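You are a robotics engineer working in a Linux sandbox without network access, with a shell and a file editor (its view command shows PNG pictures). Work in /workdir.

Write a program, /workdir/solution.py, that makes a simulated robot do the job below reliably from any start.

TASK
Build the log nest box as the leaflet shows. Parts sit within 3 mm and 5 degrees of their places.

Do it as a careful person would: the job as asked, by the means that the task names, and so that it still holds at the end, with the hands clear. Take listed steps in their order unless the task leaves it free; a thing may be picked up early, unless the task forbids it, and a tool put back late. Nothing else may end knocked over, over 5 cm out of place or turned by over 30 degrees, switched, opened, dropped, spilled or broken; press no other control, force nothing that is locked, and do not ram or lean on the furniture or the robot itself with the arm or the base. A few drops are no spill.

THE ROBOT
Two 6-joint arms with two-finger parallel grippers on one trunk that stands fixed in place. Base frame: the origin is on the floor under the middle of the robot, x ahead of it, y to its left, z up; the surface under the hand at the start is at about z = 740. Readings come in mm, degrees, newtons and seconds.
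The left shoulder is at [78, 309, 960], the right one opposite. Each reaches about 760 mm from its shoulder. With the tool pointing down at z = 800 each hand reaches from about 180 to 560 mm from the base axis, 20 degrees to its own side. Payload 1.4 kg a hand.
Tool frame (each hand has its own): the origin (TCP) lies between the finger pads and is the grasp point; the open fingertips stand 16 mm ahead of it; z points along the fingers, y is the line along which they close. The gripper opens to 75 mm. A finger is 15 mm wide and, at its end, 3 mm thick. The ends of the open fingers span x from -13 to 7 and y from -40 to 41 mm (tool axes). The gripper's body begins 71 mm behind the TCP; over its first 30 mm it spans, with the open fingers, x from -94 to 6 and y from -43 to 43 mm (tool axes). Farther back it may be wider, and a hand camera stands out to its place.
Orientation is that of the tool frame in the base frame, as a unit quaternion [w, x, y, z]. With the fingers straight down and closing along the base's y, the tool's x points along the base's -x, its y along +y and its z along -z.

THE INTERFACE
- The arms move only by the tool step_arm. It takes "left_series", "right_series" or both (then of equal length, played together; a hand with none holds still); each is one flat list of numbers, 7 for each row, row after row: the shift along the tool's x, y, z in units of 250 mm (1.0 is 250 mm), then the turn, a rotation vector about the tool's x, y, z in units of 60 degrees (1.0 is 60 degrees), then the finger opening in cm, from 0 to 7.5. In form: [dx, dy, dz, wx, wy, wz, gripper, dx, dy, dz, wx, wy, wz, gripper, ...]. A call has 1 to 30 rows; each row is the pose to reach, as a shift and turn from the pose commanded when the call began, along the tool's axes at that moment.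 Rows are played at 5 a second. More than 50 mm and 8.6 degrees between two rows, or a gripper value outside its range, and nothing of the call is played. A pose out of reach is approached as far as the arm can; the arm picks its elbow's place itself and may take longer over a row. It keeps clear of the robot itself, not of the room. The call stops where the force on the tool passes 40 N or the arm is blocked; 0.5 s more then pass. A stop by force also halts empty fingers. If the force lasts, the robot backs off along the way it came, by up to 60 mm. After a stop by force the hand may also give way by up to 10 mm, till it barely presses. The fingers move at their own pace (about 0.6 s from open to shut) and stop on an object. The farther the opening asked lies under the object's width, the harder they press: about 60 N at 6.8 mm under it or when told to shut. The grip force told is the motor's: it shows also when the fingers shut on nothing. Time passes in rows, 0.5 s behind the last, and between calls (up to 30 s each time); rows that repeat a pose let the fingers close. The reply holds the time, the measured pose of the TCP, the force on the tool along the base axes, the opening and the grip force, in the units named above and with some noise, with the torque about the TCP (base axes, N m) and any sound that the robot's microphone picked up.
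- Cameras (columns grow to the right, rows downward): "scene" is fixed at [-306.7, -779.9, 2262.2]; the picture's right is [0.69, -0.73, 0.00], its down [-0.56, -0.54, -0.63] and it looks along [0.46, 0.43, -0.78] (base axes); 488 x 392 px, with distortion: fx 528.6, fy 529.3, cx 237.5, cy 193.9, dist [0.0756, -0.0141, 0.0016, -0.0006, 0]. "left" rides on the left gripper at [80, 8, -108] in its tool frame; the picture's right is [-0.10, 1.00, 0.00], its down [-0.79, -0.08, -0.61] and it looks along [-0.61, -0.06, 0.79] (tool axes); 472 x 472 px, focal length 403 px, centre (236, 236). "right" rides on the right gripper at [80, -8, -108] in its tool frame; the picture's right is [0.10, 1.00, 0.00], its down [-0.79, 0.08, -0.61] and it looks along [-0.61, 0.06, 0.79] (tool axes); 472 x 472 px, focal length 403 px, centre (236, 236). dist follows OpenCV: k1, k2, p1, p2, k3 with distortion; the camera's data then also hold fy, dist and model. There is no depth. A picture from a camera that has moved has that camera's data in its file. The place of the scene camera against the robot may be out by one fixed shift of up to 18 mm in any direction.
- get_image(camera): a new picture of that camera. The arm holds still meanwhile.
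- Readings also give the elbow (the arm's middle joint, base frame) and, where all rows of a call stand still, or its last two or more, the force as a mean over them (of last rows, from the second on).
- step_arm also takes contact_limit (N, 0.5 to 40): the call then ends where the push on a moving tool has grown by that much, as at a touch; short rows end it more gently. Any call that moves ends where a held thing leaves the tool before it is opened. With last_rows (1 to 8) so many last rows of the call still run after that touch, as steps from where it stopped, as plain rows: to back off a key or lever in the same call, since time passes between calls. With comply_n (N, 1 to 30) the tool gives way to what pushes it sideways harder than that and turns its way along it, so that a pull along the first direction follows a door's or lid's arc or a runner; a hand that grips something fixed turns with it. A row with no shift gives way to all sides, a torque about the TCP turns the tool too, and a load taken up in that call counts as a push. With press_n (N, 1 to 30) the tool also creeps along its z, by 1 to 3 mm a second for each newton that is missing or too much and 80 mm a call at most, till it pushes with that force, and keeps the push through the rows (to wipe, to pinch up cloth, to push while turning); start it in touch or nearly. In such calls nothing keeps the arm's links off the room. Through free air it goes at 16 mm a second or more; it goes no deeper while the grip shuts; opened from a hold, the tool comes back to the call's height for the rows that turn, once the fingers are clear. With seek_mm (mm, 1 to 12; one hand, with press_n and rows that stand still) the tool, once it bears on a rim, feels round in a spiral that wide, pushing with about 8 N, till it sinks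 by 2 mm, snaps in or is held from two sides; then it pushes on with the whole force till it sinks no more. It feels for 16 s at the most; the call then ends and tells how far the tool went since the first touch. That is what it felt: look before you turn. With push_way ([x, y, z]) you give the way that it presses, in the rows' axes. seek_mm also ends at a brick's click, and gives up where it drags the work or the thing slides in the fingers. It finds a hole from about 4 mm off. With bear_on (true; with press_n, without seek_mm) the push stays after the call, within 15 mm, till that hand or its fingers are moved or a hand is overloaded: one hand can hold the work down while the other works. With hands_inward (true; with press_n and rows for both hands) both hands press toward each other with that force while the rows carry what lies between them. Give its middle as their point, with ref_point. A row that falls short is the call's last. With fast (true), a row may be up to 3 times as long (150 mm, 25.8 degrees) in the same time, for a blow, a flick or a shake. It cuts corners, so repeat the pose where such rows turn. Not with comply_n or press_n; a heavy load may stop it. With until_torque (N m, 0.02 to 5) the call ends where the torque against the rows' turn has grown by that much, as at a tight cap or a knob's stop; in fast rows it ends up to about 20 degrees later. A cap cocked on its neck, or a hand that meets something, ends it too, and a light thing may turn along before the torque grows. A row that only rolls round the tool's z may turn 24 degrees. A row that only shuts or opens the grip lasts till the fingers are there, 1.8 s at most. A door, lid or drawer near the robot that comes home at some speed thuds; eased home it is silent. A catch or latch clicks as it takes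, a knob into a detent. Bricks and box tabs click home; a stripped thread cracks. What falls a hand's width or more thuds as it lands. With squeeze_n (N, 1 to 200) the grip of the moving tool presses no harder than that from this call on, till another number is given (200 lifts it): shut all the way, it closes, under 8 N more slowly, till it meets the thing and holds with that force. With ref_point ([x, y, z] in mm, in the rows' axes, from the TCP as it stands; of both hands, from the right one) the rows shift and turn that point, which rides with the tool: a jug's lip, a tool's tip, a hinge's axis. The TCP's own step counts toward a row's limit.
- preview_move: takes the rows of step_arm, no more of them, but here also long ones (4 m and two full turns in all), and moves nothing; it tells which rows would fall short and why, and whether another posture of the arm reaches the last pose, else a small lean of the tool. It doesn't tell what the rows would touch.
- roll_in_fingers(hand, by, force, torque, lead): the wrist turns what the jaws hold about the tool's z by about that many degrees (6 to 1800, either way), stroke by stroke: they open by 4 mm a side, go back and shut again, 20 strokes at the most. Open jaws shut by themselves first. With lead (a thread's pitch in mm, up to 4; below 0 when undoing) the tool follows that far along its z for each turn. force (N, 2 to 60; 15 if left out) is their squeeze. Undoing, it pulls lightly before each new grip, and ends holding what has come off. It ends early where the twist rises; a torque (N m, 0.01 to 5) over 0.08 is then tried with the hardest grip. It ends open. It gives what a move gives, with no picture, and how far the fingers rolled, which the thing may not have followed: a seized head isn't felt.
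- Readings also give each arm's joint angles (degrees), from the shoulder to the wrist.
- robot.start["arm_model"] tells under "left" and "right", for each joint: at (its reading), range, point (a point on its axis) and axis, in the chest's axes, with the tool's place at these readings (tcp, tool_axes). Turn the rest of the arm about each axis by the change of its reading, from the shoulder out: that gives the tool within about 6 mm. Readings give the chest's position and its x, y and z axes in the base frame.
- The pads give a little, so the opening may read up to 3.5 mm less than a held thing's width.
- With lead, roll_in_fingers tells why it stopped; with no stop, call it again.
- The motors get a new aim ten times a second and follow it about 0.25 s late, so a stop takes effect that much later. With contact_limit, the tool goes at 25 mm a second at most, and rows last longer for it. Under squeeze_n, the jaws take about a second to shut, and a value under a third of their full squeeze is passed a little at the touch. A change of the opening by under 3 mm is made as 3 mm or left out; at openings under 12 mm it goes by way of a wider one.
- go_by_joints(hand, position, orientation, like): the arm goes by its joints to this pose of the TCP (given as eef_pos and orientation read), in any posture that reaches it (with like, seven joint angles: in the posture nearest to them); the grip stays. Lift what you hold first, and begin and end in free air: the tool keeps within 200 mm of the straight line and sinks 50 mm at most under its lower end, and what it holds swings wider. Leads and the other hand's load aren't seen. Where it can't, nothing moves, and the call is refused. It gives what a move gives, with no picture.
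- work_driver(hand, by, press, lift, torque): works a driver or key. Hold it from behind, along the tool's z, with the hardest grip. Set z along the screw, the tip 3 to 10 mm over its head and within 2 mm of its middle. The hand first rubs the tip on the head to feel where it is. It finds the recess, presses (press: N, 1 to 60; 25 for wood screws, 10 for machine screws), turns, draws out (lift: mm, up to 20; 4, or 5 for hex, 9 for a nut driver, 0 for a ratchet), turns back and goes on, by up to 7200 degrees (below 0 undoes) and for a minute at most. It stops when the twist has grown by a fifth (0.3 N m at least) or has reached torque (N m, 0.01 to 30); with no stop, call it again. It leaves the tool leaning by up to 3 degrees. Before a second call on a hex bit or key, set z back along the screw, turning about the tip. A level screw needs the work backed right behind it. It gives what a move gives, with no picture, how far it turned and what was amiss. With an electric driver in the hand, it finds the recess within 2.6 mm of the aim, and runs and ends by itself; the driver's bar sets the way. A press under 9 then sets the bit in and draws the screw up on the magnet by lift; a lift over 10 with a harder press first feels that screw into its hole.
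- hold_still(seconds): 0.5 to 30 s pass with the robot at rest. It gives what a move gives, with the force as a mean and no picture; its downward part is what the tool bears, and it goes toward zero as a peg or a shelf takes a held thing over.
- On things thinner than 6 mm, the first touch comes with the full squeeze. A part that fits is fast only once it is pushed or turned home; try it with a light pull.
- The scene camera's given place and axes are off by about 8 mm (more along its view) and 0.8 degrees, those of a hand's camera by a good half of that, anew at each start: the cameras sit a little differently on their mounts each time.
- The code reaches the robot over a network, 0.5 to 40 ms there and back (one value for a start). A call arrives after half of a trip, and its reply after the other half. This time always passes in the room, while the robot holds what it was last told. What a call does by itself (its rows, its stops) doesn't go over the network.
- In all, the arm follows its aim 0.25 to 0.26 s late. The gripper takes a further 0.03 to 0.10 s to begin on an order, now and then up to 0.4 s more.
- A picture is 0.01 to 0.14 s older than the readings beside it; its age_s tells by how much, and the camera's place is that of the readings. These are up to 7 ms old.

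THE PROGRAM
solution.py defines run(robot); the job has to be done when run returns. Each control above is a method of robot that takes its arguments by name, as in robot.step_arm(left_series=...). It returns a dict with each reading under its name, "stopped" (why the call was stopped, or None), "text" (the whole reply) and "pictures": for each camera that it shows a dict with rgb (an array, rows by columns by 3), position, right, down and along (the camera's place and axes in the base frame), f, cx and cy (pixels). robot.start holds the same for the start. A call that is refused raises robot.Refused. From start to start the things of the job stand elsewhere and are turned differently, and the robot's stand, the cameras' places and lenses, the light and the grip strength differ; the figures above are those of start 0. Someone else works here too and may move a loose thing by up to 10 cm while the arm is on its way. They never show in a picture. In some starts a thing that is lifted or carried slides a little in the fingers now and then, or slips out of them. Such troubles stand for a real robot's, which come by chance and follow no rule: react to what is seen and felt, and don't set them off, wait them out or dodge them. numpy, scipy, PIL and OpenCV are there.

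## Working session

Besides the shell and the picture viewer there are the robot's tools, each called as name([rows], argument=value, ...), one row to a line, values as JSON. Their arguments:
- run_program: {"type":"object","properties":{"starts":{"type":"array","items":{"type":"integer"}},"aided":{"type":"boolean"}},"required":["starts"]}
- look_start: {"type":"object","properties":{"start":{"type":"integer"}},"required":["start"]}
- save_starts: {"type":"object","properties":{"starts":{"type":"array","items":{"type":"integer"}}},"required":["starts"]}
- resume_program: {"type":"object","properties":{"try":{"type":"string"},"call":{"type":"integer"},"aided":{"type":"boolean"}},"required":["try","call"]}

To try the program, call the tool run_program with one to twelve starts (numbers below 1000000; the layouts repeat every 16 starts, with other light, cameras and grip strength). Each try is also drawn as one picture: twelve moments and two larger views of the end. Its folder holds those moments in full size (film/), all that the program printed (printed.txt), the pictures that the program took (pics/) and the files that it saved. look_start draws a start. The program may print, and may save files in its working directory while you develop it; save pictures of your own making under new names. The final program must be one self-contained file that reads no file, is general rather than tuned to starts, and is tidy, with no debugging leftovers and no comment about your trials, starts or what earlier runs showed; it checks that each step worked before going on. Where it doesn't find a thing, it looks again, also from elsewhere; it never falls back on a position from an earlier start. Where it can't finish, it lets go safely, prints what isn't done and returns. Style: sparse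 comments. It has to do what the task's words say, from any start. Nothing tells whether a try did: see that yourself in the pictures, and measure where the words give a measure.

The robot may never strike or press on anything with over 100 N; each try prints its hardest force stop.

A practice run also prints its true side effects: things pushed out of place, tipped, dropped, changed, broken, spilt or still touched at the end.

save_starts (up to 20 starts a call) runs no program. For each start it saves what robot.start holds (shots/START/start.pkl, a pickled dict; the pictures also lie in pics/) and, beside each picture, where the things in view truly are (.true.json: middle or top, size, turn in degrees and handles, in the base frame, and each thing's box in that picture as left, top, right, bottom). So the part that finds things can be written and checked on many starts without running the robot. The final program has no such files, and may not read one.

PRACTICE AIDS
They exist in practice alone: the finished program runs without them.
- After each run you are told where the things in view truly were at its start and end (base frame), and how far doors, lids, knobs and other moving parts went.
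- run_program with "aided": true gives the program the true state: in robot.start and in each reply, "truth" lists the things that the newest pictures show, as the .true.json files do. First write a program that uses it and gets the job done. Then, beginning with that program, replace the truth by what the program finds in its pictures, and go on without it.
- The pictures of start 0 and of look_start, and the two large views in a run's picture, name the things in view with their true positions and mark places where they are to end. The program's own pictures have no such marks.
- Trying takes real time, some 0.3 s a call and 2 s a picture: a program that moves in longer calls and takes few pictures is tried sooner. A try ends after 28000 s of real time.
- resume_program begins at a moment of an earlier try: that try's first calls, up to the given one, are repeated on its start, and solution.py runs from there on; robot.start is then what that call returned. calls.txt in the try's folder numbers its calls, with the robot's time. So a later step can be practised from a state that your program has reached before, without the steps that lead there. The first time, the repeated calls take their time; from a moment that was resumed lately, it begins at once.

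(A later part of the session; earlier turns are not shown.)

```bash
cd /workdir && ls && cat mk.py && cat /tmp/inj2.py && wc -l src/*.py
```

```text
dev
mk.py
mont.py
old
pics
runs
shots
solution.py
src
start0
v
import sys,glob,re,shutil,os,time
src=''.join(open(f).read() for f in sorted(glob.glob('/workdir/src/[a-x]_*.py')))
if sys.argv[1:2]==['final']:
    src=''.join(l for l in src.splitlines(True) if not l.rstrip().endswith('#D'))
    src=re.sub(r'\n\n\n(?= )','\n\n',src)
else:
    src="import os;os.environ['OPENBLAS_NUM_THREADS']='1'\n"+src+open('/workdir/dev/wrap.py').read()+'RESUME=%r\nDEV=None\n'%(os.path.abspath(sys.argv[1]) if len(sys.argv)>1 and sys.argv[1]!='-' else None)
    for f in sys.argv[2:]: src+=open(f).read()
open('/workdir/solution.py','w').write(src);compile(src,'solution.py','exec')
os.makedirs('/workdir/old',exist_ok=True);shutil.copy('/workdir/solution.py','/workdir/old/%s.py'%time.strftime('%d_%H%M%S'))

# extra seating trials, far logs pushed away, gables toppled
_S=int(_os.getcwd().split('start')[-1]);_R=np.random.default_rng(_S);_DONE=set()
def TRIAL(self,hand,seat,part,goal,joints_for,top):
    global SLOW
    if seat.name in _DONE or part.kind=='roof': return
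    _DONE.add(seat.name)
    for k in range({'gable':8,'ridge':5}.get(part.kind,2 if _S%16 in (0,4,7,11,15) else 3)):
        short=_R.choice([-2,0,2,4,6]);SLOW=int(_R.choice([1,2]))
        if joint_room(joints_for(top,0.7,short))<-3: break
        hand.settle([joints_for(top,0.7,short)])
        if k%3==0:
            hand.look()
            if not self.still_holds(hand): break
            if np.abs((self.misfit(part,goal(0.7,short))-[0,0,top])[:,:2]).max()>2.5: hand.settle([joints_for(top,0.7,short)])
        above=self.misfit(part,goal(0.7,short))-[0,0,top]
        self.descend(hand,joints_for,top,4.5,short)
        note('TRIAL',part.kind,short,SLOW,'above',above.ravel(),'felt',self.misfit(part,goal()).ravel())
        self.shaken(seat,0.5);self.world.loosen(part,np.diag([0.2,0.05,0.2,0.1,0.3,0.1])**2)
        hand.glide(shift(z=top)@goal()@inv(part.local),7)
    SLOW=1
_pinch=Builder.pinch
def _inj_pinch(self,plan,force=200):
    hand,part=plan.hand,plan.part
    if part.parent is None and not part.roll:
        key=(part.kind,int(part.middle[1]>180))
        if abs(plan.tilt)>=28 and part.middle[0]>650 and key not in _DONE and (part.kind=='long' or _S%16==7):
            _DONE.add(key);note('INJECT push',part.kind,part.middle);at=hand.pose
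            hand.glide(at@shift(z=-30));hand.fingers(0)
            out=np.cross([0,0,1],part.pose[:3,0]);out*=np.sign(out@at[:3,2])
            hand.glide(shift(*out[:2]*8,6)@at,7)
            return False
        if part.kind=='gable' and plan.tilt==0 and 'topple' not in _DONE and _S%16 not in (0,4,7,11,15) and self.seats and self.seats[13].part:
            _DONE.add('topple');note('INJECT topple',part.middle)
            out=part.pose[:3,1]*_R.choice([-1,1])
            hand.glide(shift(z=20)@hand.pose,7,75);hand.glide(shift(*out[:2]*58,0)@hand.pose,12);hand.glide(shift(z=30)@hand.pose,12)
            return False
    return _pinch(self,plan,force)
Builder.pinch=_inj_pinch
   247 src/a_geom.py
   352 src/b_view.py
   487 src/c_world.py
   176 src/d_hand.py
   326 src/e_plan.py
   805 src/f_task.py
  2393 total
```

```bash
cd /workdir && cat src/f_task.py
```

```text
# ---------------------------------------------------------------- the job

NOTCHES = {"long": LONG_NOTCH, "short": SHORT_NOTCH, "gable": SHORT_NOTCH, "ridge": LONG_NOTCH, "roof": LONG_NOTCH}
IN_HAND = np.diag([2.5, 0.4, 2.5, 1.2, 2.5, 0.7]) ** 2
IN_SEAT = np.diag([0.9, 0.9, 0.4, 1.2, 0.25, 0.6]) ** 2
SLIP = np.diag([5, 0.3, 4, 1, 5, 0.7]) ** 2
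TUMBLE = np.diag([4, 4, 6, 6, 3, 2.0]) ** 2
OUTWARD_CREEP = 0.6  # pressing down, the soft arms push a log away from the robot
AIM_SHORT = (1.5, 2.5, 0, 3.5, 1)  # so each try at a seat is aimed somewhat nearer
ON_SIDE = adjoint(turn("x", 90))
SITE_SURROUND = Shape([(OTHER, box((-125, 125), (-130, 130), (0, 100)))])


class GiveUp(Exception):
    """The job cannot be finished."""


class Builder:
    def __init__(self, robot):
        self.robot, self.world = robot, World()
        self.hands = [Hand(robot, name, self.world) for name in SIDE]
        self.hands[0].other, self.hands[1].other = self.hands[::-1]
        self.planner, self.seats, self.eyes = Planner(self.world, self.hands), [], []
        self.floor, self.dropped = None, None

    # ---- getting about

    def travel(self, hand, q, grip=None, exact=False):
        if not hand.other.parked and not hand.other.held:
            self.park(hand.other)
        path, pace = self.planner.route(hand, q), 0.8 if hand.held else 1.0
        if exact:
            hand.settle(path, grip, pace)
        else:
            hand.play(path + [q], grip, pace)
        if hand.adrift or np.abs(hand.joints - q).max() > (1.6 if exact else 3):
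            note('resync', hand.adrift, hand.joints - q)  #D
            hand.jump(q)
            if exact:
                hand.settle([q])

    def park(self, hand):
        hand.play(self.planner.route(hand, hand.home))
        if hand.adrift or not hand.parked:
            hand.jump(hand.home)

    def recover(self, hand):
        """After a stop the commanded pose is unknown: rise into free air and set it anew."""
        for _ in range(3):
            try:
                hand.play(self.planner.raised(hand, hand.joints, min(hand.pose[2, 3] + 60, 1000)))
                hand.jump(np.clip(hand.joints, JOINT_MIN + 3, JOINT_MAX - 3))
                return
            except (Stopped, self.robot.Refused):
                continue

    # ---- finding the parts

    def prepare(self):
        for hand in sorted(self.hands, key=lambda h: -h.side * h.reading[1, 3]):
            hand.jump(hand.home)
        for hand in self.hands:
            shots = [(self.robot.start["pictures"][hand.name], self.robot.start[hand.name + "_gripper_width"])]
            self.travel(hand, inverse(hand.side, polar(hand.side, -15, 280, 1000)))
            shots.append((hand.snap(), hand.opening))
            hand.camera.calibrate([(View(picture, hand.camera, opening), opening) for picture, opening in shots])
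            hand.look(shots[1][0])
            for bearing, radius, pitch in ((-42, 350, 3), (-15, 395, 8), (10, 300, 0)):
                self.travel(hand, inverse(hand.side, polar(hand.side, bearing, radius, 990, pitch)), 0)
                hand.look()

    def lookouts(self, hand):
        """Many safe poses to look from, as joints and as poses: off the railing, the leaflet, the parts and a busy hand."""
        world = self.world
        bearing, radius, height, *angles = RNG.uniform((-70, 150, 880, -115, -35, -45), (55, 660, 1040, 115, 35, 35), (14000, 6)).T
        bearing *= hand.side
        angles[0] += bearing
        places = np.c_[radius * np.cos(bearing * RAD), radius * np.sin(bearing * RAD), height] + axis_of(hand.side) * [1, 1, 0]
        tools = poses_of(Rotation.from_euler("ZXY", np.transpose(angles), degrees=True), places) @ DOWN
        q = inverse(hand.side, tools)
        fine = (joint_room(q) > 3) & (places[:, 0] > 190) & (places[:, 1] * hand.side > -110) & clear_of_trunk(hand.side, tools)
        q, tools = q[fine][:1500], (hand.pose @ inv(hand.reading) @ tools[fine])[:1500]
        corners = swept(tools, HAND_CORNERS)
        widest = (corners[..., 1] * hand.side).max(1) * hand.side
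        safe = (np.abs(widest) < 530) | (world.inland[world.cell_of(np.c_[np.full(len(widest), 450), widest])] > 10)
        safe &= world.clear_of_leaflet(corners, 30) & (corners[..., 2].min(1) > TABLE + 115)
        for part in world.parts:
            top = apply(part.pose, part.shape.corners)[:, 2].max()
            safe &= ((norm(corners[..., :2] - part.middle[:2]) > 170) | (corners[..., 2] > top + 35)).all(1)
        if hand.other.held:
            inmost = (apply(hand.other.pose, HAND_CORNERS)[:, 1] * hand.side).max()
            safe &= (corners[..., 1] * hand.side).min(1) > inmost + 55
        return q[safe], tools[safe]

    def look_at(self, targets, cells=(), hands=None):
        """Take the view that shows most of some (part, worth) targets, best from the side, and of points on the table.

        Gives the hand that looked, if any, and the share of each target that was in view.
        """
        best = (0.03, None, None, None, np.zeros(len(targets)))
        for hand in hands or self.hands:
            qs, tools = self.lookouts(hand)
            if not len(qs):
                continue
            eyes, view = tools @ hand.camera.mount, hand.view
            backs, ease = np.linalg.inv(eyes), 1 / (1 + np.abs(qs - hand.joints).max(1) / 200 + 0.3 * hand.parked)
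            hidden = {grip: grow(hand.camera.hidden(view, grip), 10) for grip in (0, 75)}
            for eye in self.eyes[-5:]:
                ease *= np.clip(norm(eyes[:, :3, 3] - eye) / 120, 0.4, 1)

            def shown(points, grip):
                points = swept(backs, points)
                uv = view.pixels(points)
                inside = (np.abs(uv - view.middle) < 215).all(-1) & (points[..., 2] > 100) & (points[..., 2] < 450)
                return inside & ~view.lookup(hidden[grip], uv)

            for grip in hidden:
                score, shares = 0.02 * shown(np.reshape(cells, (-1, 3)), grip).sum(1), np.zeros((len(targets), len(qs)))
                for k, (part, worth) in enumerate(targets):
                    shares[k] = shown(apply(part.pose, part.shape.skin[::9] * [1.15, 1, 1]), grip).mean(1)
                    towards = eyes[:, :3, 3] - part.middle
                    side_on = np.minimum(np.abs(towards @ part.pose[:3, 1]) / norm(towards), 0.5 if part.parent is None else 1)
                    score = score + shares[k] ** 8 * worth * (0.3 + side_on) * np.minimum(330 / norm(towards), 1.3)
                i = (score * ease).argmax()
                if score[i] * ease[i] > best[0]:
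                    best = (score[i] * ease[i], hand, qs[i], grip, shares[:, i])
        _, hand, q, grip, shares = best
        if hand:
            self.travel(hand, q, grip)
            hand.look()
            self.eyes.append(hand.view.eye[:3, 3])
        return hand, shares

    def search(self, looks, enough=lambda: False):
        """Look about until all parts are known, or enough of them."""
        world = self.world
        for _ in range(looks):
            if not world.missing() or enough():
                return
            leads = world.open_leads(3.5)
            unseen = (world.searched < 1) & grow(world.inland > 0, 3) & (world.leaflet < 20) & ~world.footprints(self.planner.obstacles())
            cells = world.cells[::3, ::3][unseen[::3, ::3]]
            note('search', world.missing(), len(leads), 'leads', len(cells), 'cells')  #D
            if not self.inspect(leads, np.c_[cells, np.full(len(cells), TABLE)]):
                world.searched[:], world.leads, world.upset = 0, [], True

    def inspect(self, leads, cells, least=0):
        """Look at some leads and points of the table, and count the look for each lead in view."""
        tried = [p.tries for p in leads]
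        hand, shares = self.look_at([(p, (1.5 + p.likely) / (1 + p.tries)) for p in leads], cells)
        for lead, tries, share in zip(leads, tried, shares):
            for p in self.world.leads:
                p.tries = tries + max(share ** 3, least) if norm(p.middle - lead.middle) < 30 else p.tries
        return hand

    def is_holed(self, gable):
        for _ in range(4):
            if gable.hole[1] < 0.6 and gable.hole[0] < 0.1 and gable in self.world.loose():
                self.look_at([(gable, 1)])
        note('hole', gable.middle, gable.hole)  #D
        return gable.hole[0] > 0.15 * gable.hole[1]

    # ---- taking and setting down

    def approach(self, plan):
        """Bring the open fingers round a part; False if it is no longer there."""
        hand, part = plan.hand, plan.part
        built, back = isinstance(part.parent, Part), BACK_OFF[part.kind]

        def away():
            return shift(z=back) @ part.pose @ plan.tool if built else part.pose @ plan.tool @ shift(z=-back)

        planned = part.pose
        part.shunned.append((hand, plan.tool))
        for _ in range(3):
            q = hand.solve(away())
            if joint_room(q) < -3:
                return False
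            self.travel(hand, q, plan.opening, exact=True)
            hand.look()
            if part not in self.world.parts or norm(part.pose[:3, 3] - planned[:3, 3]) > 15:
                part.shunned = []
                return False
            miss = to_twist(inv(hand.pose) @ away())
            note('approach', part.kind, 'miss', miss, 'seen', part.seen, 'q %.2f %.2f' % (part.quality, hand.view.quality))  #D
            if hand.view.quality > 0.5 and norm(miss[:3]) < 5 and norm(miss[3:]) < 2.5:
                break
        if norm(miss[:2]) > 12:
            return False
        others = self.planner.obstacles(part) + [(p.shape, p.pose) for p in self.world.open_leads(3.5)]
        way = swept(between(away(), part.pose @ plan.tool, 18), hand_points(plan.opening))
        if part.parent is None and clearance(way, others) < -self.planner.daring:
            note('! in the way', clearance(way, others))  #D
            self.search(3)
            return False
        hand.glide(part.pose @ plan.tool, 9)
        miss = to_twist(inv(hand.pose) @ part.pose @ plan.tool)
        note('at grasp', miss)  #D
        if norm(miss[:3]) > (6 if plan.tilt else 3) and not hand.adrift:
            if plan.tilt:
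                hand.glide(part.pose @ plan.tool)
            else:
                hand.play(hand.dither(hand.solve(part.pose @ plan.tool, hand.joints), 1.7, 5))
            miss = to_twist(inv(hand.pose) @ part.pose @ plan.tool)
            note('at grasp', miss)  #D
        if norm(miss[:3]) > (10 if plan.tilt else 7):
            hand.glide(away())
            return False
        return True

    def pinch(self, plan, force=200):
        hand = plan.hand
        if abs(plan.tilt) > 10:  # bearing down and shutting by steps, the lower finger stays at the part's foot
            if plan.part.kind not in ("gable", "roof"):
                hand.glide(shift(z=-0.45 * abs(plan.tilt)) @ hand.pose, 6)
            for opening in np.arange(plan.opening - 5, plan.width, -5):
                hand.fingers(opening)
        hand.fingers(0, squeeze_n=force)
        note('pinch width', hand.opening, 'tilt', plan.tilt, 'pitch %.0f' % (np.arcsin(abs(plan.tool[0, 2])) / RAD))  #D
        return abs(hand.opening - plan.width + 0.5) < 2.5 or (plan.tilt != 0 and -6 < hand.opening - plan.width < 12)

    def let_go(self, hand, opening, rise, along_fingers=False):
        hand.fingers(opening)
        hand.held = None
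        hand.glide(hand.pose @ shift(z=-rise) if along_fingers else shift(z=rise) @ hand.pose, 14)

    def pick(self, plan):
        hand, part, world = plan.hand, plan.part, self.world
        part.tries += 1
        if not self.approach(plan):
            return False
        built, roll = isinstance(part.parent, Part), part.roll
        if not self.pinch(plan) and not self.proves_rolled(hand, part):
            world.loosen(part, flat_spread(part.local, 6, 4))
            self.let_go(hand, plan.opening, BACK_OFF[part.kind], not built)
            hand.look()
            return False
        if part.seat:
            part.seat.part, part.seat = None, None
        self.grasped(plan)
        hand.glide(shift(z=HOVER[part.kind]) @ hand.pose if built else shift(z=10) @ hand.pose @ shift(z=-38), 14)
        before = part.local  #D
        hand.look()
        note('in hand', to_twist(inv(before) @ part.local), 'seen', part.seen, 'q %.2f' % part.quality, 'w', hand.opening)  #D
        return self.still_holds(hand) and part.roll == roll

    @staticmethod
    def proves_rolled(hand, part):
        """A log that is as wide in the fingers as it should be high lies on its side."""
        if part.kind in ("long", "short") and not part.roll and abs(hand.opening - GRASPS[part.kind, 90].width + 1) < 1.5:
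            note('! rolled', part.kind, part.middle)  #D
            part.roll, part.local = 90, part.local @ shift(*part.shape.centre) @ turn("x", 90) @ shift(*-part.shape.centre)
            return True
        return False

    def grasped(self, plan):
        """Note that a part is in the hand, centred and turned flat between the pads."""
        hand, part = plan.hand, plan.part
        m, width, across = inv(hand.pose) @ part.pose, part.grasps.width, 2 if part.roll == 90 else 1
        middle = apply(inv(m), np.array([0, 0, 8.0]))
        middle[across] = part.shape.centre[across]
        middle, axis = apply(m, middle), np.cross(m[:3, across], [0, np.sign(m[1, across]), 0])
        angle = np.arcsin(norm(axis)) / RAD
        left = np.clip((hand.opening - width + 0.3) / 0.27, 0, angle) if hand.opening > width + 1 else 0
        square = from_twist(np.r_[0, 0, 0, axis / (norm(axis) + 1e-9) * (angle - left)])
        axes = ON_SIDE if part.roll == 90 else np.eye(6)
        spread = IN_HAND + np.diag([0, 0, 0, plan.tilt / 4, 0, 0]) ** 2
        self.world.put(part, hand, shift(*middle * [1, 0, 1]) @ square @ shift(*-middle) @ m, axes @ spread @ axes.T, axes @ SLIP @ axes.T)
        hand.held, part.shunned, part.handy, self.planner.daring = part, [], False, 0

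    def still_holds(self, hand):
        if hand.held and hand.opening < 9:
            note('DROPPED', hand.held.kind, hand.held.middle)  #D
            self.world.lose(hand.held)
            self.dropped, hand.held = (hand.held, hand.held.pose), None
        return hand.held is not None

    def carry(self, hand, goal):
        """Bring the held part to a pose and look; False if it was lost on the way."""
        q = hand.solve(goal @ inv(hand.held.local))
        if joint_room(q) < -3:
            return False
        self.travel(hand, q, exact=True)
        if self.still_holds(hand):
            self.world.loosen(hand.held, np.diag([0.7, 0.05, 0.7, 0.1, 0.7, 0.1]) ** 2)
            hand.look()
        return self.still_holds(hand)

    def set_down(self, hand, wish=None, keep_out=()):
        """Put the held part on a free place of the table, if possible as wished."""
        part, world = hand.held, self.world
        for _ in range(3):
< truncated lines 293-522 >
...apply(inv(local) @ s.part.local, crossing))
            a, b = sorted(notch, key=lambda n: n[0])
            middle, skew = np.clip((a + b) / 2 * follow, -3.5, 3.5), (b[1] - a[1]) / (b[0] - a[0]) / RAD
            local = local @ shift(*middle[:2]) @ turn("z", np.clip(max(follow, 0) * skew, -1, 1))
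        return shift(x=min(follow, 0) * OUTWARD_CREEP) @ self.floor.pose @ local

    def misfit(self, part, goal):
        """How far the part's two notches are from their places, along the goal's axes."""
        notches = box((-NOTCHES[part.kind], NOTCHES[part.kind]), (0,), (5,))
        return apply(inv(goal) @ part.pose, notches) - notches

    def off_seat(self, part, seat):
        """The part's offset from its seat as a share of what is allowed."""
        goal = self.floor.pose @ seat.local
        goal = goal if goal[:3, 0] @ part.pose[:3, 0] > 0 else goal @ HALF_TURN
        roll = np.arctan2(*(inv(goal) @ part.pose)[2, 1:3]) / RAD
        note('sits?', seat.name, self.misfit(part, goal).ravel(), 'roll %.1f q %.2f' % (roll, part.quality), part.seen)  #D
        return max((np.abs(self.misfit(part, goal)) / [2.2 if part.kind == "roof" else 2.8, 2.8, 3.2]).max(), abs(roll) / 5)

    def descend(self, hand, joints_for, top, wiggle, short):
        """Lower the held part. The wrist circles, so that the notches find each other; last, their play is used to plumb the wall."""
        circling = np.linspace(top - 8.5, 2.5, top - 4 if wiggle else 5)
        steps = [(h, 0.7, short) for h in (top - 3, top - 6, *circling)]
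        if wiggle:
            steps += [(2, -1, 0.6 * short), (1.5, -2.5, 0.3 * short), *((h, -2.5) for h in (1, 1, 0, -1.5)), (-3, -2), (-3, -1)]
        else:
            steps += [(h, 0.6) for h in (1, -5, -7, -7)]
        path = np.array(hand.leading([joints_for(*step) for step in steps], 0.02))
        radius = np.r_[0, 0, np.linspace(0.5, 1, len(circling)), 0.45, 0.2] * wiggle
        phase = np.arange(len(radius)) * 72 * RAD
        path[:len(radius), 3:5] += np.c_[np.cos(phase) / 240, np.sin(phase) / 166] * radius[:, None] / RAD
        hand.play(path)

    def shaken(self, seat, share=1.0):
        """Work at a seat moves the layers just under it within their play, and may move the floor."""
        self.world.loosen(self.floor, flat_spread(self.floor.local, 0.5 * share, 0.25 * share))
        for k, other in enumerate(self.seats):
            if other.part:
                size = share * 0.6 ** max(self.seats.index(seat) // 2 - k // 2, 1)
                self.world.loosen(other.part, flat_spread(other.part.local, 1.1 * size, 0.5 * size))

    def seat_part(self, plan, seat):
        hand, part, world, floor = plan.hand, plan.part, self.world, self.floor
        flip = np.eye(4) if plan.goal[:3, 0] @ self.target(seat)[:3, 0] > 0 else HALF_TURN
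        roof, top, watcher = part.kind == "roof", HOVER[part.kind] - 17, None
        inward = (axis_of(hand.side) - plan.goal[:3, 3])[:2]

        def goal(follow=0.7, short=0):
            return shift(*inward * short / norm(inward)) @ self.target(seat, follow) @ flip

        def joints_for(height, *aim):
            return hand.solve(shift(z=height) @ goal(*aim) @ inv(part.local), hand.joints)

        def misfit_seen(*aim):
            for camera in filter(None, (hand, watcher)):
                camera.look()
            return self.misfit(part, goal(*aim))

        def report(tag):  #D
            note(tag, self.misfit(part, goal()).ravel(), 'roll %.1f' % to_twist(inv(goal()) @ part.pose)[3], 'q %.2f/%.2f' % (hand.view.quality, part.quality), part.seen, watcher and 'W %.2f' % watcher.view.quality)  #D

        if not self.carry(hand, shift(z=HOVER[part.kind]) @ goal()):
            return False
        report('hover')  #D
        for attempt, short in enumerate([0] * 5 if roof else AIM_SHORT):
            if not watcher and (roof or attempt >= 2):
                watcher = self.look_at([(part, 1), (self.seats[7].part or floor, 0.5)], hands=[hand.other])[0]
            for _ in range(4):
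                if joint_room(joints_for(top)) < -3:
                    return False
                hand.settle([joints_for(top, 0.7, short)])
                miss = misfit_seen(0.7, short) - [0, 0, top]
                if not self.still_holds(hand) or part.quality < 0.35:
                    return False
                report('above')  #D
                if (np.abs(miss) < [2 if roof else 2.5, 2.5, 5]).all():
                    break
            self.descend(hand, joints_for, top, 0 if roof else 4.5 + attempt / 2, short)
            report('felt')  #D
            self.shaken(seat)
            world.loosen(part, np.diag([0.2, 0.05, 0.2, 0.1, 0.3, 0.1]) ** 2)
            miss = misfit_seen()
            report('down')  #D
            home = miss[:, 2].max() < 3 and np.abs(miss[:, 0]).max() < (1.6 if roof else 4)
            if not self.still_holds(hand):
                return False
            if home or attempt == 4 and seat.misses > 1:
                break
            hand.glide(shift(z=top + 20 * (attempt == 4)) @ goal() @ inv(part.local), 7)
        else:
            seat.misses += 1
            return False
        if home and not roof:
            world.put(part, floor, inv(floor.pose) @ goal(1), IN_SEAT, TUMBLE)
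        else:
            world.put(part, floor, inv(floor.pose) @ part.pose, TUMBLE / 9, TUMBLE)
        seat.part, part.seat, seat.misses = part, seat, seat.misses + 1
        self.let_go(hand, plan.width + 13, 50)
        self.shaken(seat, 0.5)
        misfit_seen()
        report('released')  #D
        return self.confirm(seat, doubt=not home)

    def confirm(self, seat, doubt):
        """Make sure that a part sits in its seat, in doubt from more sides; else strike it off."""
        part, world = seat.part, self.world
        part.play = TUMBLE
        for looks in range(4):
            clear = part.seen > 30 and part.quality > 0.5
            if not doubt and clear and self.off_seat(part, seat) < (0.8 if looks == 0 else 1):
                part.play = None
                return True
            if looks == 3 or (looks == 2 and clear):
                break
            doubt = False
            world.loosen(part, IN_SEAT)
            self.look_at([(part, 1)])
        note('! not seated', seat.name, clear)  #D
        self.strike_off(seat)
        if part.quality < 0.35:
            world.lose(part)
        return False

    def strike_off(self, seat):
        """A seat counts as empty, and so do those that rest on it."""
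        if seat.part:
            seat.part.seat, seat.part = None, None
        for other in self.seats:
            if seat in other.below and other.part:
                self.strike_off(other)

    def candidates(self, seat):
        parts = [p for p in self.world.loose(seat.kind) if seat.holed is None or self.is_holed(p) == seat.holed]
        return [p for p in parts if p in self.world.parts]

    def above(self, seat, part=None):
        """What a hand must keep clear of at a seat: not the parts right under its fingers."""
        under = [s.part for s in self.seats if s.part and norm(s.local[:2, 3] - seat.local[:2, 3]) < 5]
        return self.planner.obstacles(part, self.floor, *under)

    def work_on(self, seat):
        """One step toward filling a seat: seat a part, or move one so that it can be done."""
        world, planner, site = self.world, self.planner, self.floor.pose
        surround, goal = [(SITE_SURROUND, site)], self.target(seat)
        strays = [p for p in world.parts if p.propped and (p.tries < 3 or norm(p.middle - site[:3, 3]) < 200)]
        parts = [p for p in strays if len(strays) == 1 and p.parent and p.kind == seat.kind and seat.attempts % 3]
        if strays and not parts:
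            top = max(strays, key=lambda p: p.middle[2])
            if self.clear_away(top, self.wish_for(top, site), surround) is not None or seat.attempts < 6:
                return
        if not parts:
            self.search(15, lambda: self.candidates(seat))
            parts = self.candidates(seat)
        if not parts:
            return self.uncover(surround) if seat.attempts > 2 else None
        parts.sort(key=lambda p: norm(p.middle - site[:3, 3]) + 70 * p.tries)
        for part in world.loose():
            if part.roll and (part.tries < 2 or part in parts and all(p.roll for p in parts)):
                part.tries += 0.5
                if self.stand_up(part, site, surround) is not None:
                    return
        plans = [None if p.roll else planner.transfer(p, goal, self.above(seat, p)) for p in parts]
        if plans[0] is None and any(plans) and norm(parts[0].middle - site[:3, 3]) < 250 and parts[0].tries < 2:
            if self.relocate(parts[0], self.wish_for(parts[0], site, seat), surround) is not None:
                return
        if any(plans):
            plan = min(filter(None, plans), key=lambda p: p.cost + norm(p.part.middle - site[:3, 3]) / 70 + p.part.tries)
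            note('---', seat.name, 'plans', sum(map(bool, plans)), (plan.hand.name, plan.part.middle, round(plan.cost, 1)))  #D
            return self.pick(plan) and self.seat_part(plan, seat)
        note('---', seat.name, 'plans 0')  #D
        wanted = sorted(parts, key=lambda p: p.middle[0] + 50 * p.tries)
        if any(planner.seating_grasps(hand, seat.kind, goal, self.above(seat, parts[0]), 6).any() for hand in self.hands):
            for part in wanted:
                if self.fetch(part, self.wish_for(part, site, seat), surround) is not None:
                    return
            spot = wanted[0].middle
        else:
            spot = goal[:3, 3]
        for part in sorted(world.loose(), key=lambda p: norm(p.middle - spot)):
            part.shunned = []
            if part is not self.floor and norm(part.middle - spot) < 260 and self.relocate(part, None, surround + [(SITE_SURROUND, shift(*spot[:2], TABLE))]) is not None:
                return
        planner.daring = min(planner.daring + 2, 8)

    def clear_away(self, part, wish, keep_out):
        """Lay a propped part on the table, and find out anew which way up it is."""
        self.look_at([(part, 1)])
        if part in self.world.parts and part.quality > 0.35:
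            done = self.relocate(part, wish, keep_out)
            self.planner.daring = min(self.planner.daring + 2 * (done is None), 8)
            if not done:
                part.tries += done is None
                return done
        if part in self.world.parts:
            self.world.lose(part)
        self.search(5, lambda: part.kind not in self.world.missing())
        return True

    def uncover(self, keep_out):
        """Move the part that lies nearest to something that cannot be made out, which it may hide or prop up."""
        pairs = [(p.shape.distance(apply(inv(p.pose) @ lead.pose, lead.shape.skin)).min(), k)
                 for k, p in enumerate(self.world.loose()) for lead in self.world.leads if p is not self.floor]
        if pairs and min(pairs)[0] < 40:
            part = self.world.loose()[min(pairs)[1]]
            self.relocate(part, self.wish_for(part, self.floor.pose), keep_out + [(SITE_SURROUND, shift(*part.middle[:2], TABLE))])

    def look_ahead(self):
        """Move a late part that the walls would shut off, while it can still be reached."""
        site = self.floor.pose
        for part in self.world.loose("ridge") + self.world.loose("gable"):
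            if not part.handy and not part.roll and part.tries < 3 and norm(part.middle - site[:3, 3]) < 330 and part in self.world.parts:
                if not self.wish_for(part, site, alone=True).holds(part.pose):
                    if self.relocate(part, self.wish_for(part, site), [(SITE_SURROUND, site)]) is None:
                        continue
                part.handy = part.tries == 0

    def build(self):
        self.prepare()
        checkpoint(self)  #D
        self.carry_on()

    def carry_on(self):
        for _ in range(180):
            checkpoint(self)  #D
            if self.floor not in self.world.parts:
                self.set_up_site()
                continue
            seat = next((s for s in self.seats if s.part is None), None)
            if seat is None:
                return
            seat.attempts += 1
            if seat.attempts > 18:
                raise GiveUp(f"the {seat.name} could not be seated")
            if seat.attempts == 1:
                self.guarded(self.look_ahead)
            elif seat.misses > seat.checks:
                seat.checks = seat.misses + 1
                if not all(self.guarded(self.confirm, s, True) for s in seat.below):
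                    continue
            self.empty_hands()
            self.guarded(self.work_on, seat)
            self.empty_hands()
            if self.dropped:
                self.guarded(self.find_dropped, seat)
            if self.seats[-1].part:
                self.guarded(self.confirm, self.seats[-1], True)

    def find_dropped(self, seat):
        """A part that fell over its seat may lie in it; else it is sought on and round the walls, then on the table."""
        (part, at), self.dropped, goal = self.dropped, None, self.target(seat)
        if part.kind == seat.kind and not seat.part and norm((at - goal)[:2, 3]) < 15 and not part.roll:
            goal = goal if goal[:3, 0] @ at[:3, 0] > 0 else goal @ HALF_TURN
            self.world.put(part, self.floor, inv(self.floor.pose) @ goal, TUMBLE / 4, TUMBLE)
            seat.part, part.seat = part, seat
            self.confirm(seat, True)
        for _ in range(4 if norm((at - self.floor.pose)[:2, 3]) < 200 else 0):
            if part.kind in self.world.missing():
                top = [s.part for s in self.seats if s.part][-2:]
                self.look_at([(p, 1) for p in [self.floor, *top, *self.world.open_leads(3.5)]])
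        self.search(10, lambda: part.kind not in self.world.missing())

    def withdraw(self):
        """Let go of anything held, as low as can be done, and take the hands away."""
        for hand in self.hands:
            if hand.held and not self.guarded(self.set_down, hand) and hand.held:
                lowest = apply(hand.held.pose, hand.held.shape.corners)[:, 2].min()
                self.guarded(lambda: hand.play(hand.line(shift(z=TABLE - lowest) @ hand.pose), contact_limit=10))
                self.guarded(self.let_go, hand, 60, 50)
        for hand in self.hands:
            for _ in range(2):
                if not hand.parked:
                    self.guarded(self.park, hand)


def run(robot):
    builder = Builder(robot)
    try:
        builder.build()
    except Exception as reason:
        note('GiveUp:', reason, '' if isinstance(reason, GiveUp) else _tb.format_exc())  #D
        print(f"Stopped: {reason}.")
    builder.withdraw()
    left = [seat.name for seat in builder.seats or make_seats(1) if seat.part is None]
    print("Not done: " + ", ".join(left) + "." if left else "The nest box is built.")
```

```bash
cd /workdir && sed -n 290,525p src/f_task.py
```

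```text
        """Put the held part on a free place of the table, if possible as wished."""
        part, world = hand.held, self.world
        for _ in range(3):
            place, lean = self.planner.place_for(hand, wish, keep_out)
            if place is None or not self.carry(hand, shift(z=30) @ place @ lean):
                return False
            if self.planner.room_round(part, [place])[0] > 5:
                break
            note('! place taken')  #D
        hand.glide(shift(z=-1.5) @ place @ lean @ inv(part.local), 7)
        at = part.laid(part.pose)
        world.put(part, None, at, flat_spread(at, 3, 2))
        self.let_go(hand, min(part.grasps.width + 18, 75), BACK_OFF[part.kind], True)
        hand.look()
        note('set down', part.kind, part in world.parts, part.middle, 'q %.2f' % part.quality, 'wish', wish is not None)  #D
        part.tries = 0
        return part in world.parts

    def relocate(self, part, wish, keep_out):
        """Move a part to a free place on the table, with the hand that can best meet the wish."""
        lifts = part.grasps.lifts
        plans = [p for hand in self.hands for p in itertools.islice(self.planner.takes(hand, part, allowed=lifts), 0, 9, 3)]
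        options = []
        for aim in (wish, None) if plans else ():
            places = self.planner.parking(part, [(p.hand, p.carrying) for p in plans], aim, keep_out)
            options = options or [(plan.cost + place[0], k) for k, (plan, place) in enumerate(zip(plans, places)) if place]
        note('relocate', part.kind, part.middle, options and (plans[min(options)[1]].hand.name, plans[min(options)[1]].tilt, round(min(options)[0], 1)))  #D
        if not options:
            return None
        plan = plans[min(options)[1]]
        return self.pick(plan) and self.set_down(plan.hand, wish, keep_out)

    def fetch(self, part, wish, keep_out):
        """Relocate a part, or else draw it nearer. Like these, it gives None if there is no way."""
        done = self.relocate(part, wish, keep_out)
        if done is None and part.parent is None:
            part.shunned = part.shunned[-2:]
            return self.draw_near(part)
        return done

    def stand_up(self, part, site, keep_out):
        """Roll a fallen part back by a quarter turn: one hand lifts it and passes it to the other."""
        planner = self.planner
        grasps = {hand: planner.giving_grasps(hand, part) for hand in self.hands}
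        plans = [next(planner.takes(hand, part, allowed=grasps[hand]), None) for hand in self.hands]
        note('stand up', part.kind, part.roll, part.middle, [g.sum() for g in grasps.values()], [p and round(p.cost, 1) for p in plans])  #D
        if not any(plans):
            return self.fetch(part, Wish(planner, part, grasps, planner.obstacles(part)), keep_out)
        plan = min(filter(None, plans), key=lambda p: p.cost)
        return self.pick(plan) and self.hand_over(plan.hand) and self.set_down(plan.hand.other, self.wish_for(part, site), keep_out)

    def hand_over(self, giver):
        part, taker = giver.held, giver.other
        meetings = (self.planner.meeting(giver, part, inv(part.local), margin) for margin in (9, 7.5, 6))
        plan, twin = next(filter(None, meetings), (None, None))
        note('hand over', plan and (plan.goal[:3, 3], heading(plan.goal), plan.tool[:3, 3], twin[2, 2]))  #D
        if not plan or not self.carry(giver, plan.goal):
            return False
        if not self.approach(plan):
            return False
        if not self.pinch(plan):
            self.let_go(taker, plan.opening, BACK_OFF[part.kind], True)
            return False
        opening, part.roll, part.local = min(part.grasps.width + 14, 75), part.roll - 90, part.local @ twin
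        self.grasped(plan)
        self.let_go(giver, opening, BACK_OFF[part.kind], True)
        taker.look()
        note('handed', part.local[:3, 3], 'q %.2f' % part.quality, 'w', taker.opening)  #D
        return self.still_holds(taker)

    def slide(self, plan):
        """Pinch, hook or press on a part and draw it over the table to the plan's goal."""
        hand, part, world, hooked = plan.hand, plan.part, self.world, plan.opening == 0
        if not self.approach(plan):
            return False
        if hooked or self.pinch(plan, 14 if plan.tilt else 200):
            hold = inv(part.pose) @ shift(z=-plan.sink if hooked else 1.5) @ hand.pose
            if hooked:
                hand.glide(part.pose @ hold, 5)
            path = [hand.solve(m @ hold) for m in between(part.pose, plan.goal, 8 if part.roll else 14)]
            hand.play(hand.leading(list(itertools.takewhile(lambda q: joint_room(q) > -3, path))))
            at = part.laid(hand.pose @ inv(hold))
            world.put(part, None, at, flat_spread(at, 7 + 5 * hooked, 5 + 2 * hooked))
            part.shunned = []
            if hooked and len(ROLLS[part.kind]) > 1:  # it may have rolled over
                world.lose(part)
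        self.let_go(hand, plan.opening, BACK_OFF[part.kind], not hooked)
        hand.look()
        note('slid', part.kind, part in self.world.parts, part.middle, heading(part.pose), 'goal', plan.goal[:2, 3], heading(plan.goal), plan.tilt)  #D
        return True

    def slide_plan(self, part, goal):
        plans, grasps, bodies = [], part.grasps, self.planner.obstacles(part)
        pull, across = (goal - part.pose)[:3, 3], np.cross([0, 0, 1], part.pose[:3, 0])
        hooks = (grasps.opening == 0) & (grasps.sink != PRESS_SINK)
        fitting = ~hooks | (np.sign((part.pose @ grasps.tool)[:, :3, 2] @ across) * (pull @ across) < -0.9 * norm(pull))
        for hand in self.hands:
            for plan in self.planner.takes(hand, part, allowed=fitting & self.planner.reaches(hand, goal @ grasps.tool, 5)):
                way = [m @ plan.tool for m in between(part.pose, goal, 30)]
                if min(joint_room(hand.solve(m)) for m in way) > 2 and clearance(swept(way, hand_points(plan.opening)), bodies) > 6:
                    plan.goal = goal
                    plans.append(plan)
                    break
        return min(plans, key=lambda p: p.cost, default=None)

    def draw_near(self, part):
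        """Slide a part that is too far off to be lifted toward the nearer arm."""
        inward = min(((axis_of(side) - part.middle) * [1, 1, 0] for side in SIDE.values()), key=norm)
        distances = (90, 45, 140, 190) if part.roll and RNG.random() < 0.4 else (190, 140, 90, 45)
        for distance, swerve in itertools.product(distances, (0, 20, -20, 45, -45)):
            goal = shift(*apply(turn("z", swerve), inward) * distance / norm(inward)) @ part.pose
            if (norm(inward) - distance > (370 if part.kind in ("roof", "gable") else 430) and not self.in_the_way(part, goal, 12, 40) and
                    self.world.inland[self.world.cell_of(apply(goal, part.shape.corners))].min() > 25):
                plan = self.slide_plan(part, goal)
                if plan:
                    return self.slide(plan)

    # ---- the building site

    def seats_for(self, site):
        """The entrance faces the robot."""
        return make_seats(1 if site[:2, 1] @ [-1, 0.1] > 0 else -1)

    def strain(self, site):
        """How awkward the hardest seats are to reach with the floor at a pose."""
        total = 0
        for seat in self.seats_for(site)[-8:]:
            grasps, hand = GRASPS[seat.kind, 0], self.hands[seat.kind in ("short", "roof")]
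            tools = site @ seat.local @ grasps.tool[grasps.level]
            for room in (14, 28):
                fine = self.planner.reaches(hand, tools, room) & self.planner.reaches(hand, shift(z=45) @ tools, room - 4)
                total += grasps.cost[grasps.level][fine].min(initial=30 if room < 20 else 2)
        return total

    def in_the_way(self, part, goal, margin, end_margin):
        way = between(part.pose, goal, 25)
        return [p for p in self.world.loose() + self.world.open_leads(5.5) if p is not part and (
            clearance(apply(p.pose, p.shape.skin), [(part.shape, m) for m in way]) < margin or
            clearance(apply(p.pose, p.shape.skin), [(part.shape, goal)]) < end_margin)]

    def choose_site(self, floor):
        yaw, sites = heading(floor.pose), [floor.pose]
        sites += [on_table(x, y, yaw - wrap(yaw, 90)) for x in range(340, 480, 15) for y in range(-60, 61, 20)]
        costs = []
        for site in sites:
            inside = self.world.inland[self.world.cell_of(apply(site, floor.shape.corners))].min()
            costs.append(0.5 * self.strain(site) + max(0, 28 - inside) + (site is not sites[0]) * 0.7 + abs(site[0, 3] - 405) / 40 +
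                         sum(0.5 + 6 * (p.kind == "roof") for p in self.in_the_way(floor, site, 8, 22)) +
                         sum(p.kind == "roof" for p in self.in_the_way(floor, site, 0, 60)))
        note('site', sites[int(np.argmin(costs))][:2, 3], min(costs), 'now', costs[0], floor.middle)  #D
        return sites[int(np.argmin(costs))]

    def wish_for(self, part, site, seat=None, alone=False):
        """That a hand can take a part straight to its seat, once the seats before that are filled."""
        if part.roll:
            return None
        seats = self.seats or self.seats_for(site)
        seat = seat or [s for s in seats if s.kind == part.kind][-2:][int(part.kind == "gable" and part.hole[0] > 0.15 * part.hole[1])]
        built = [(SHAPES[s.kind], site @ s.local) for s in seats[:seats.index(seat)]]
        at_seat = [body for body, s in zip(built, seats) if norm(s.local[:2, 3] - seat.local[:2, 3]) > 5]
        loose = [(p.shape, p.pose) for p in self.world.loose() if p is not part and p.kind != "floor" and not alone]
        grasps = {hand: self.planner.seating_grasps(hand, part.kind, site @ seat.local, at_seat, 8) for hand in self.hands}
        return Wish(self.planner, part, grasps, [(SHAPES["floor"], site), *built, *loose])

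    def set_up_site(self):
        """Bring the floor to where both arms can build on it, clearing its way first."""
        floor, self.seats = None, []
        for attempt in range(30):
            self.empty_hands()
            self.guarded(self.search, 16 if attempt == 0 else 2)
            self.guarded(self.search, 40, lambda: self.world.loose("floor"))
            if not self.world.loose("floor"):
                raise GiveUp("the floor was not found")
            if floor not in self.world.parts or attempt == 9:
                floor = self.floor = self.world.loose("floor")[0]
                site = self.choose_site(floor)
            miss = to_twist(inv(site) @ floor.pose)
            if norm(miss[:3]) < 15 and abs(miss[5]) < 6:
                break
            way = [(floor.shape, m) for m in between(floor.pose, site, 30)] + [(SITE_SURROUND, site)]
            blockers = sorted(self.in_the_way(floor, site, 8, 22), key=lambda p: (p.tries, p.middle[0]))
            plan = None if blockers else self.slide_plan(floor, site)
            if blockers and blockers[0] in self.world.leads:
                self.guarded(self.inspect, blockers[:1], (), 1)
            elif blockers:
                blockers[0].tries += 1
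                if self.guarded(self.relocate, blockers[0], self.wish_for(blockers[0], site), way) is None:
                    self.planner.daring = np.clip(2 * blockers[0].tries - 2, self.planner.daring, 8)
            elif plan:
                self.guarded(self.slide, plan)
            else:
                halfway = between(floor.pose, site, 35)
                plan = next(filter(None, (self.slide_plan(floor, m) for m in halfway[-2::-1])), None)
                if plan is None:
                    raise GiveUp("the floor is out of reach")
                self.guarded(self.slide, plan)
        self.seats = self.seats_for(floor.pose)

    def guarded(self, action, *arguments):
        """Run one action; after a stop, get back to a safe state."""
        try:
            return action(*arguments)
        except (Stopped, self.robot.Refused, ValueError) as reason:
            note('STOPPED', reason, _tb.format_exc() if isinstance(reason, ValueError) else '')  #D
            for hand in self.hands:
                if not self.still_holds(hand):
                    hand.grip = min(hand.opening + 14, 75) if hand.grip == 0 else hand.grip
                if hand.adrift:
                    self.recover(hand)
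            return False

    def empty_hands(self):
        for hand in self.hands:
            for _ in range(3):
                if hand.held:
                    self.guarded(self.set_down, hand, None, [(SITE_SURROUND, p.pose) for p in self.world.loose("floor")])
            if hand.held:
                raise GiveUp("a part could not be set down")

    # ---- seating a part

    def target(self, seat, follow=0.7):
        """The seat's pose on the floor, moved by a share of the way to where its supports really are."""
        if self.floor not in self.world.parts:
            raise Stopped("the floor has been moved")
        local = seat.local
        if len(seat.below) == 2 and all(s.part for s in seat.below):
            notch = []
            for s in seat.below:
                crossing = apply(inv(s.local), local[:3, 3]) * [1, 0, 0] + [0, 0, 21]
                if s.part.local[:3, 0] @ s.local[:3, 0] < 0:
                    crossing[0] *= -1
                notch.append(apply(inv(local) @ s.part.local, crossing))
            a, b = sorted(notch, key=lambda n: n[0])
            middle, skew = np.clip((a + b) / 2 * follow, -3.5, 3.5), (b[1] - a[1]) / (b[0] - a[0]) / RAD
            local = local @ shift(*middle[:2]) @ turn("z", np.clip(max(follow, 0) * skew, -1, 1))
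```

```bash
cd /workdir && cat /tmp/inj.py; echo ------; cat dev/wrap.py
```

```text
# injected drops
_S=int(_os.getcwd().split('start')[-1]);_R=np.random.default_rng(_S)
_names=['long log %d'%k for k in range(1,9)]+['short log %d'%k for k in range(1,7)]
_INJ=set(_R.choice(_names,2,replace=False))|{_R.choice(['plain gable','holed gable','ridge log'])}
_sp=Builder.seat_part
def _seat_part(self,plan,seat):
    if seat.name in _INJ:
        _INJ.discard(seat.name);hand=plan.hand
        a=_R.uniform(-1.2,1.2)+hand.side*np.pi/2;r=_R.uniform(15,130)
        goal=shift(r*np.cos(a),r*np.sin(a),HOVER[plan.part.kind]+_R.uniform(12,30))@plan.goal@turn('z',_R.uniform(-20,20))
        if self.carry(hand,goal):
            note('INJECT',seat.name,'r %.0f'%r);hand.fingers(45);hand.fingers(0)
            if not self.still_holds(hand): return False
    return _sp(self,plan,seat)
Builder.seat_part=_seat_part
------


# ---- development wrapper
import pickle as _pk, time as _t, os as _os, sys as _sys, traceback as _tb
np.set_printoptions(precision=1,suppress=True,linewidth=200,legacy='1.25')
class Rec:
    def __init__(s,robot,n=0): s.r=robot;s.start=robot.start;s.Refused=robot.Refused;s.n=n;s.log=[];s.clock=0
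    def __getattr__(s,name):
        def call(**kw):
            try: o=getattr(s.r,name)(**kw)
            except s.Refused as e: note('REFUSED',name,str(e)[:200]);raise
            s.n+=1;s.clock=o.get('clock',s.clock)
            if o.get('stopped'): note('STOP',o['stopped'],o['text'][-300:].replace('\n',' | '))
            c={k:v for k,v in o.items() if k!='pictures'};c['pictures']={h:{**p,'rgb':cv2.imencode('.png',p['rgb'])[1]} for h,p in o.get('pictures',{}).items()}
            _pk.dump((name,kw,c),_LOG);_LOG.flush()
            return o
        return call
def note(*a):
    print('%d'%REC.n,*a,file=_NOTES,flush=True)
Camera.cast=property(lambda s:s.__dict__['cast'] if 'cast' in s.__dict__ else s.cast_sum/s.cast_weight,lambda s,v:s.__dict__.__setitem__('cast',v))
class _P(_pk.Pickler):
    def persistent_id(s,o):
        if isinstance(o,Rec): return 'robot'
        if isinstance(o,type) and globals().get(o.__name__) is o: return 'class:'+o.__name__
        if isinstance(o,Shape):
            for k,v in SHAPES.items():
                if v is o: return 'shape:'+k
class _U(_pk.Unpickler):
    def persistent_load(s,i): return REC if i=='robot' else SHAPES[i[6:]] if i.startswith('shape:') else globals()[i[6:]]
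def checkpoint(b):
    note('checkpoint t=%.0f cpu=%.0f clock=%.0f'%(_t.time()-_T0,_t.process_time(),REC.clock))
    with open('ck_%04d.pkl'%REC.n,'wb') as f: _P(f).dump((b,RNG.bit_generator.state))
_look=Hand.look
def _predump(self,picture):
    import io,zlib,gc
    hs=[o for o in gc.get_objects() if type(o) is Hand];vs=[h.view for h in hs]
    for h in hs: h.view=None
    f=io.BytesIO();_P(f).dump((self,{**picture,'rgb':cv2.imencode('.png',picture['rgb'])[1]}))
    for h,v in zip(hs,vs): h.view=v
    _os.makedirs('pre',exist_ok=True);open('pre/%04d.z'%REC.n,'wb').write(zlib.compress(f.getvalue(),1))
def _dlook(self,picture=None,*a,**k):
    picture=picture or self.snap();_predump(self,picture)
    _look(self,picture,*a,**k);v=self.view
    _pk.dump((REC.n,self.name,v.eye,v.quality,[(p.kind,p.pose,p.roll,type(p.parent).__name__,p.quality) for p in self.world.parts]),_VIEWS);_VIEWS.flush()
Hand.look=_dlook
_read=Hand.read
def _dread(self,reply):
    _read(self,reply);print(REC.n,self.name,*np.r_[self.aim,self.joints,self.sag,reply[self.name+'_ft_force']].round(3),file=_MOVES,flush=True)
Hand.read=_dread
_run=run
def run(robot):
    global _MOVES,REC,_LOG,_NOTES,_T0,_VIEWS
    _T0=_t.time();_MOVES=open('moves.txt','w');_LOG=open('log.pkl','wb');_NOTES=open('notes.txt','w');_VIEWS=open('views.pkl','wb');REC=Rec(robot)
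    _pk.dump(robot.start,open('start.pkl','wb'))
    try:
        if RESUME:
            REC.n=int(RESUME[-8:-4]);note('resume',REC.n);b,st=_U(open(RESUME,'rb')).load();RNG.bit_generator.state=st;DEV(b) if DEV else b.carry_on()
        else: _run(REC)
    except Exception:
        note(_tb.format_exc());print(_tb.format_exc().splitlines()[-1])
    note('END t=%.0f cpu=%.0f'%(_t.time()-_T0,_t.process_time()))
```

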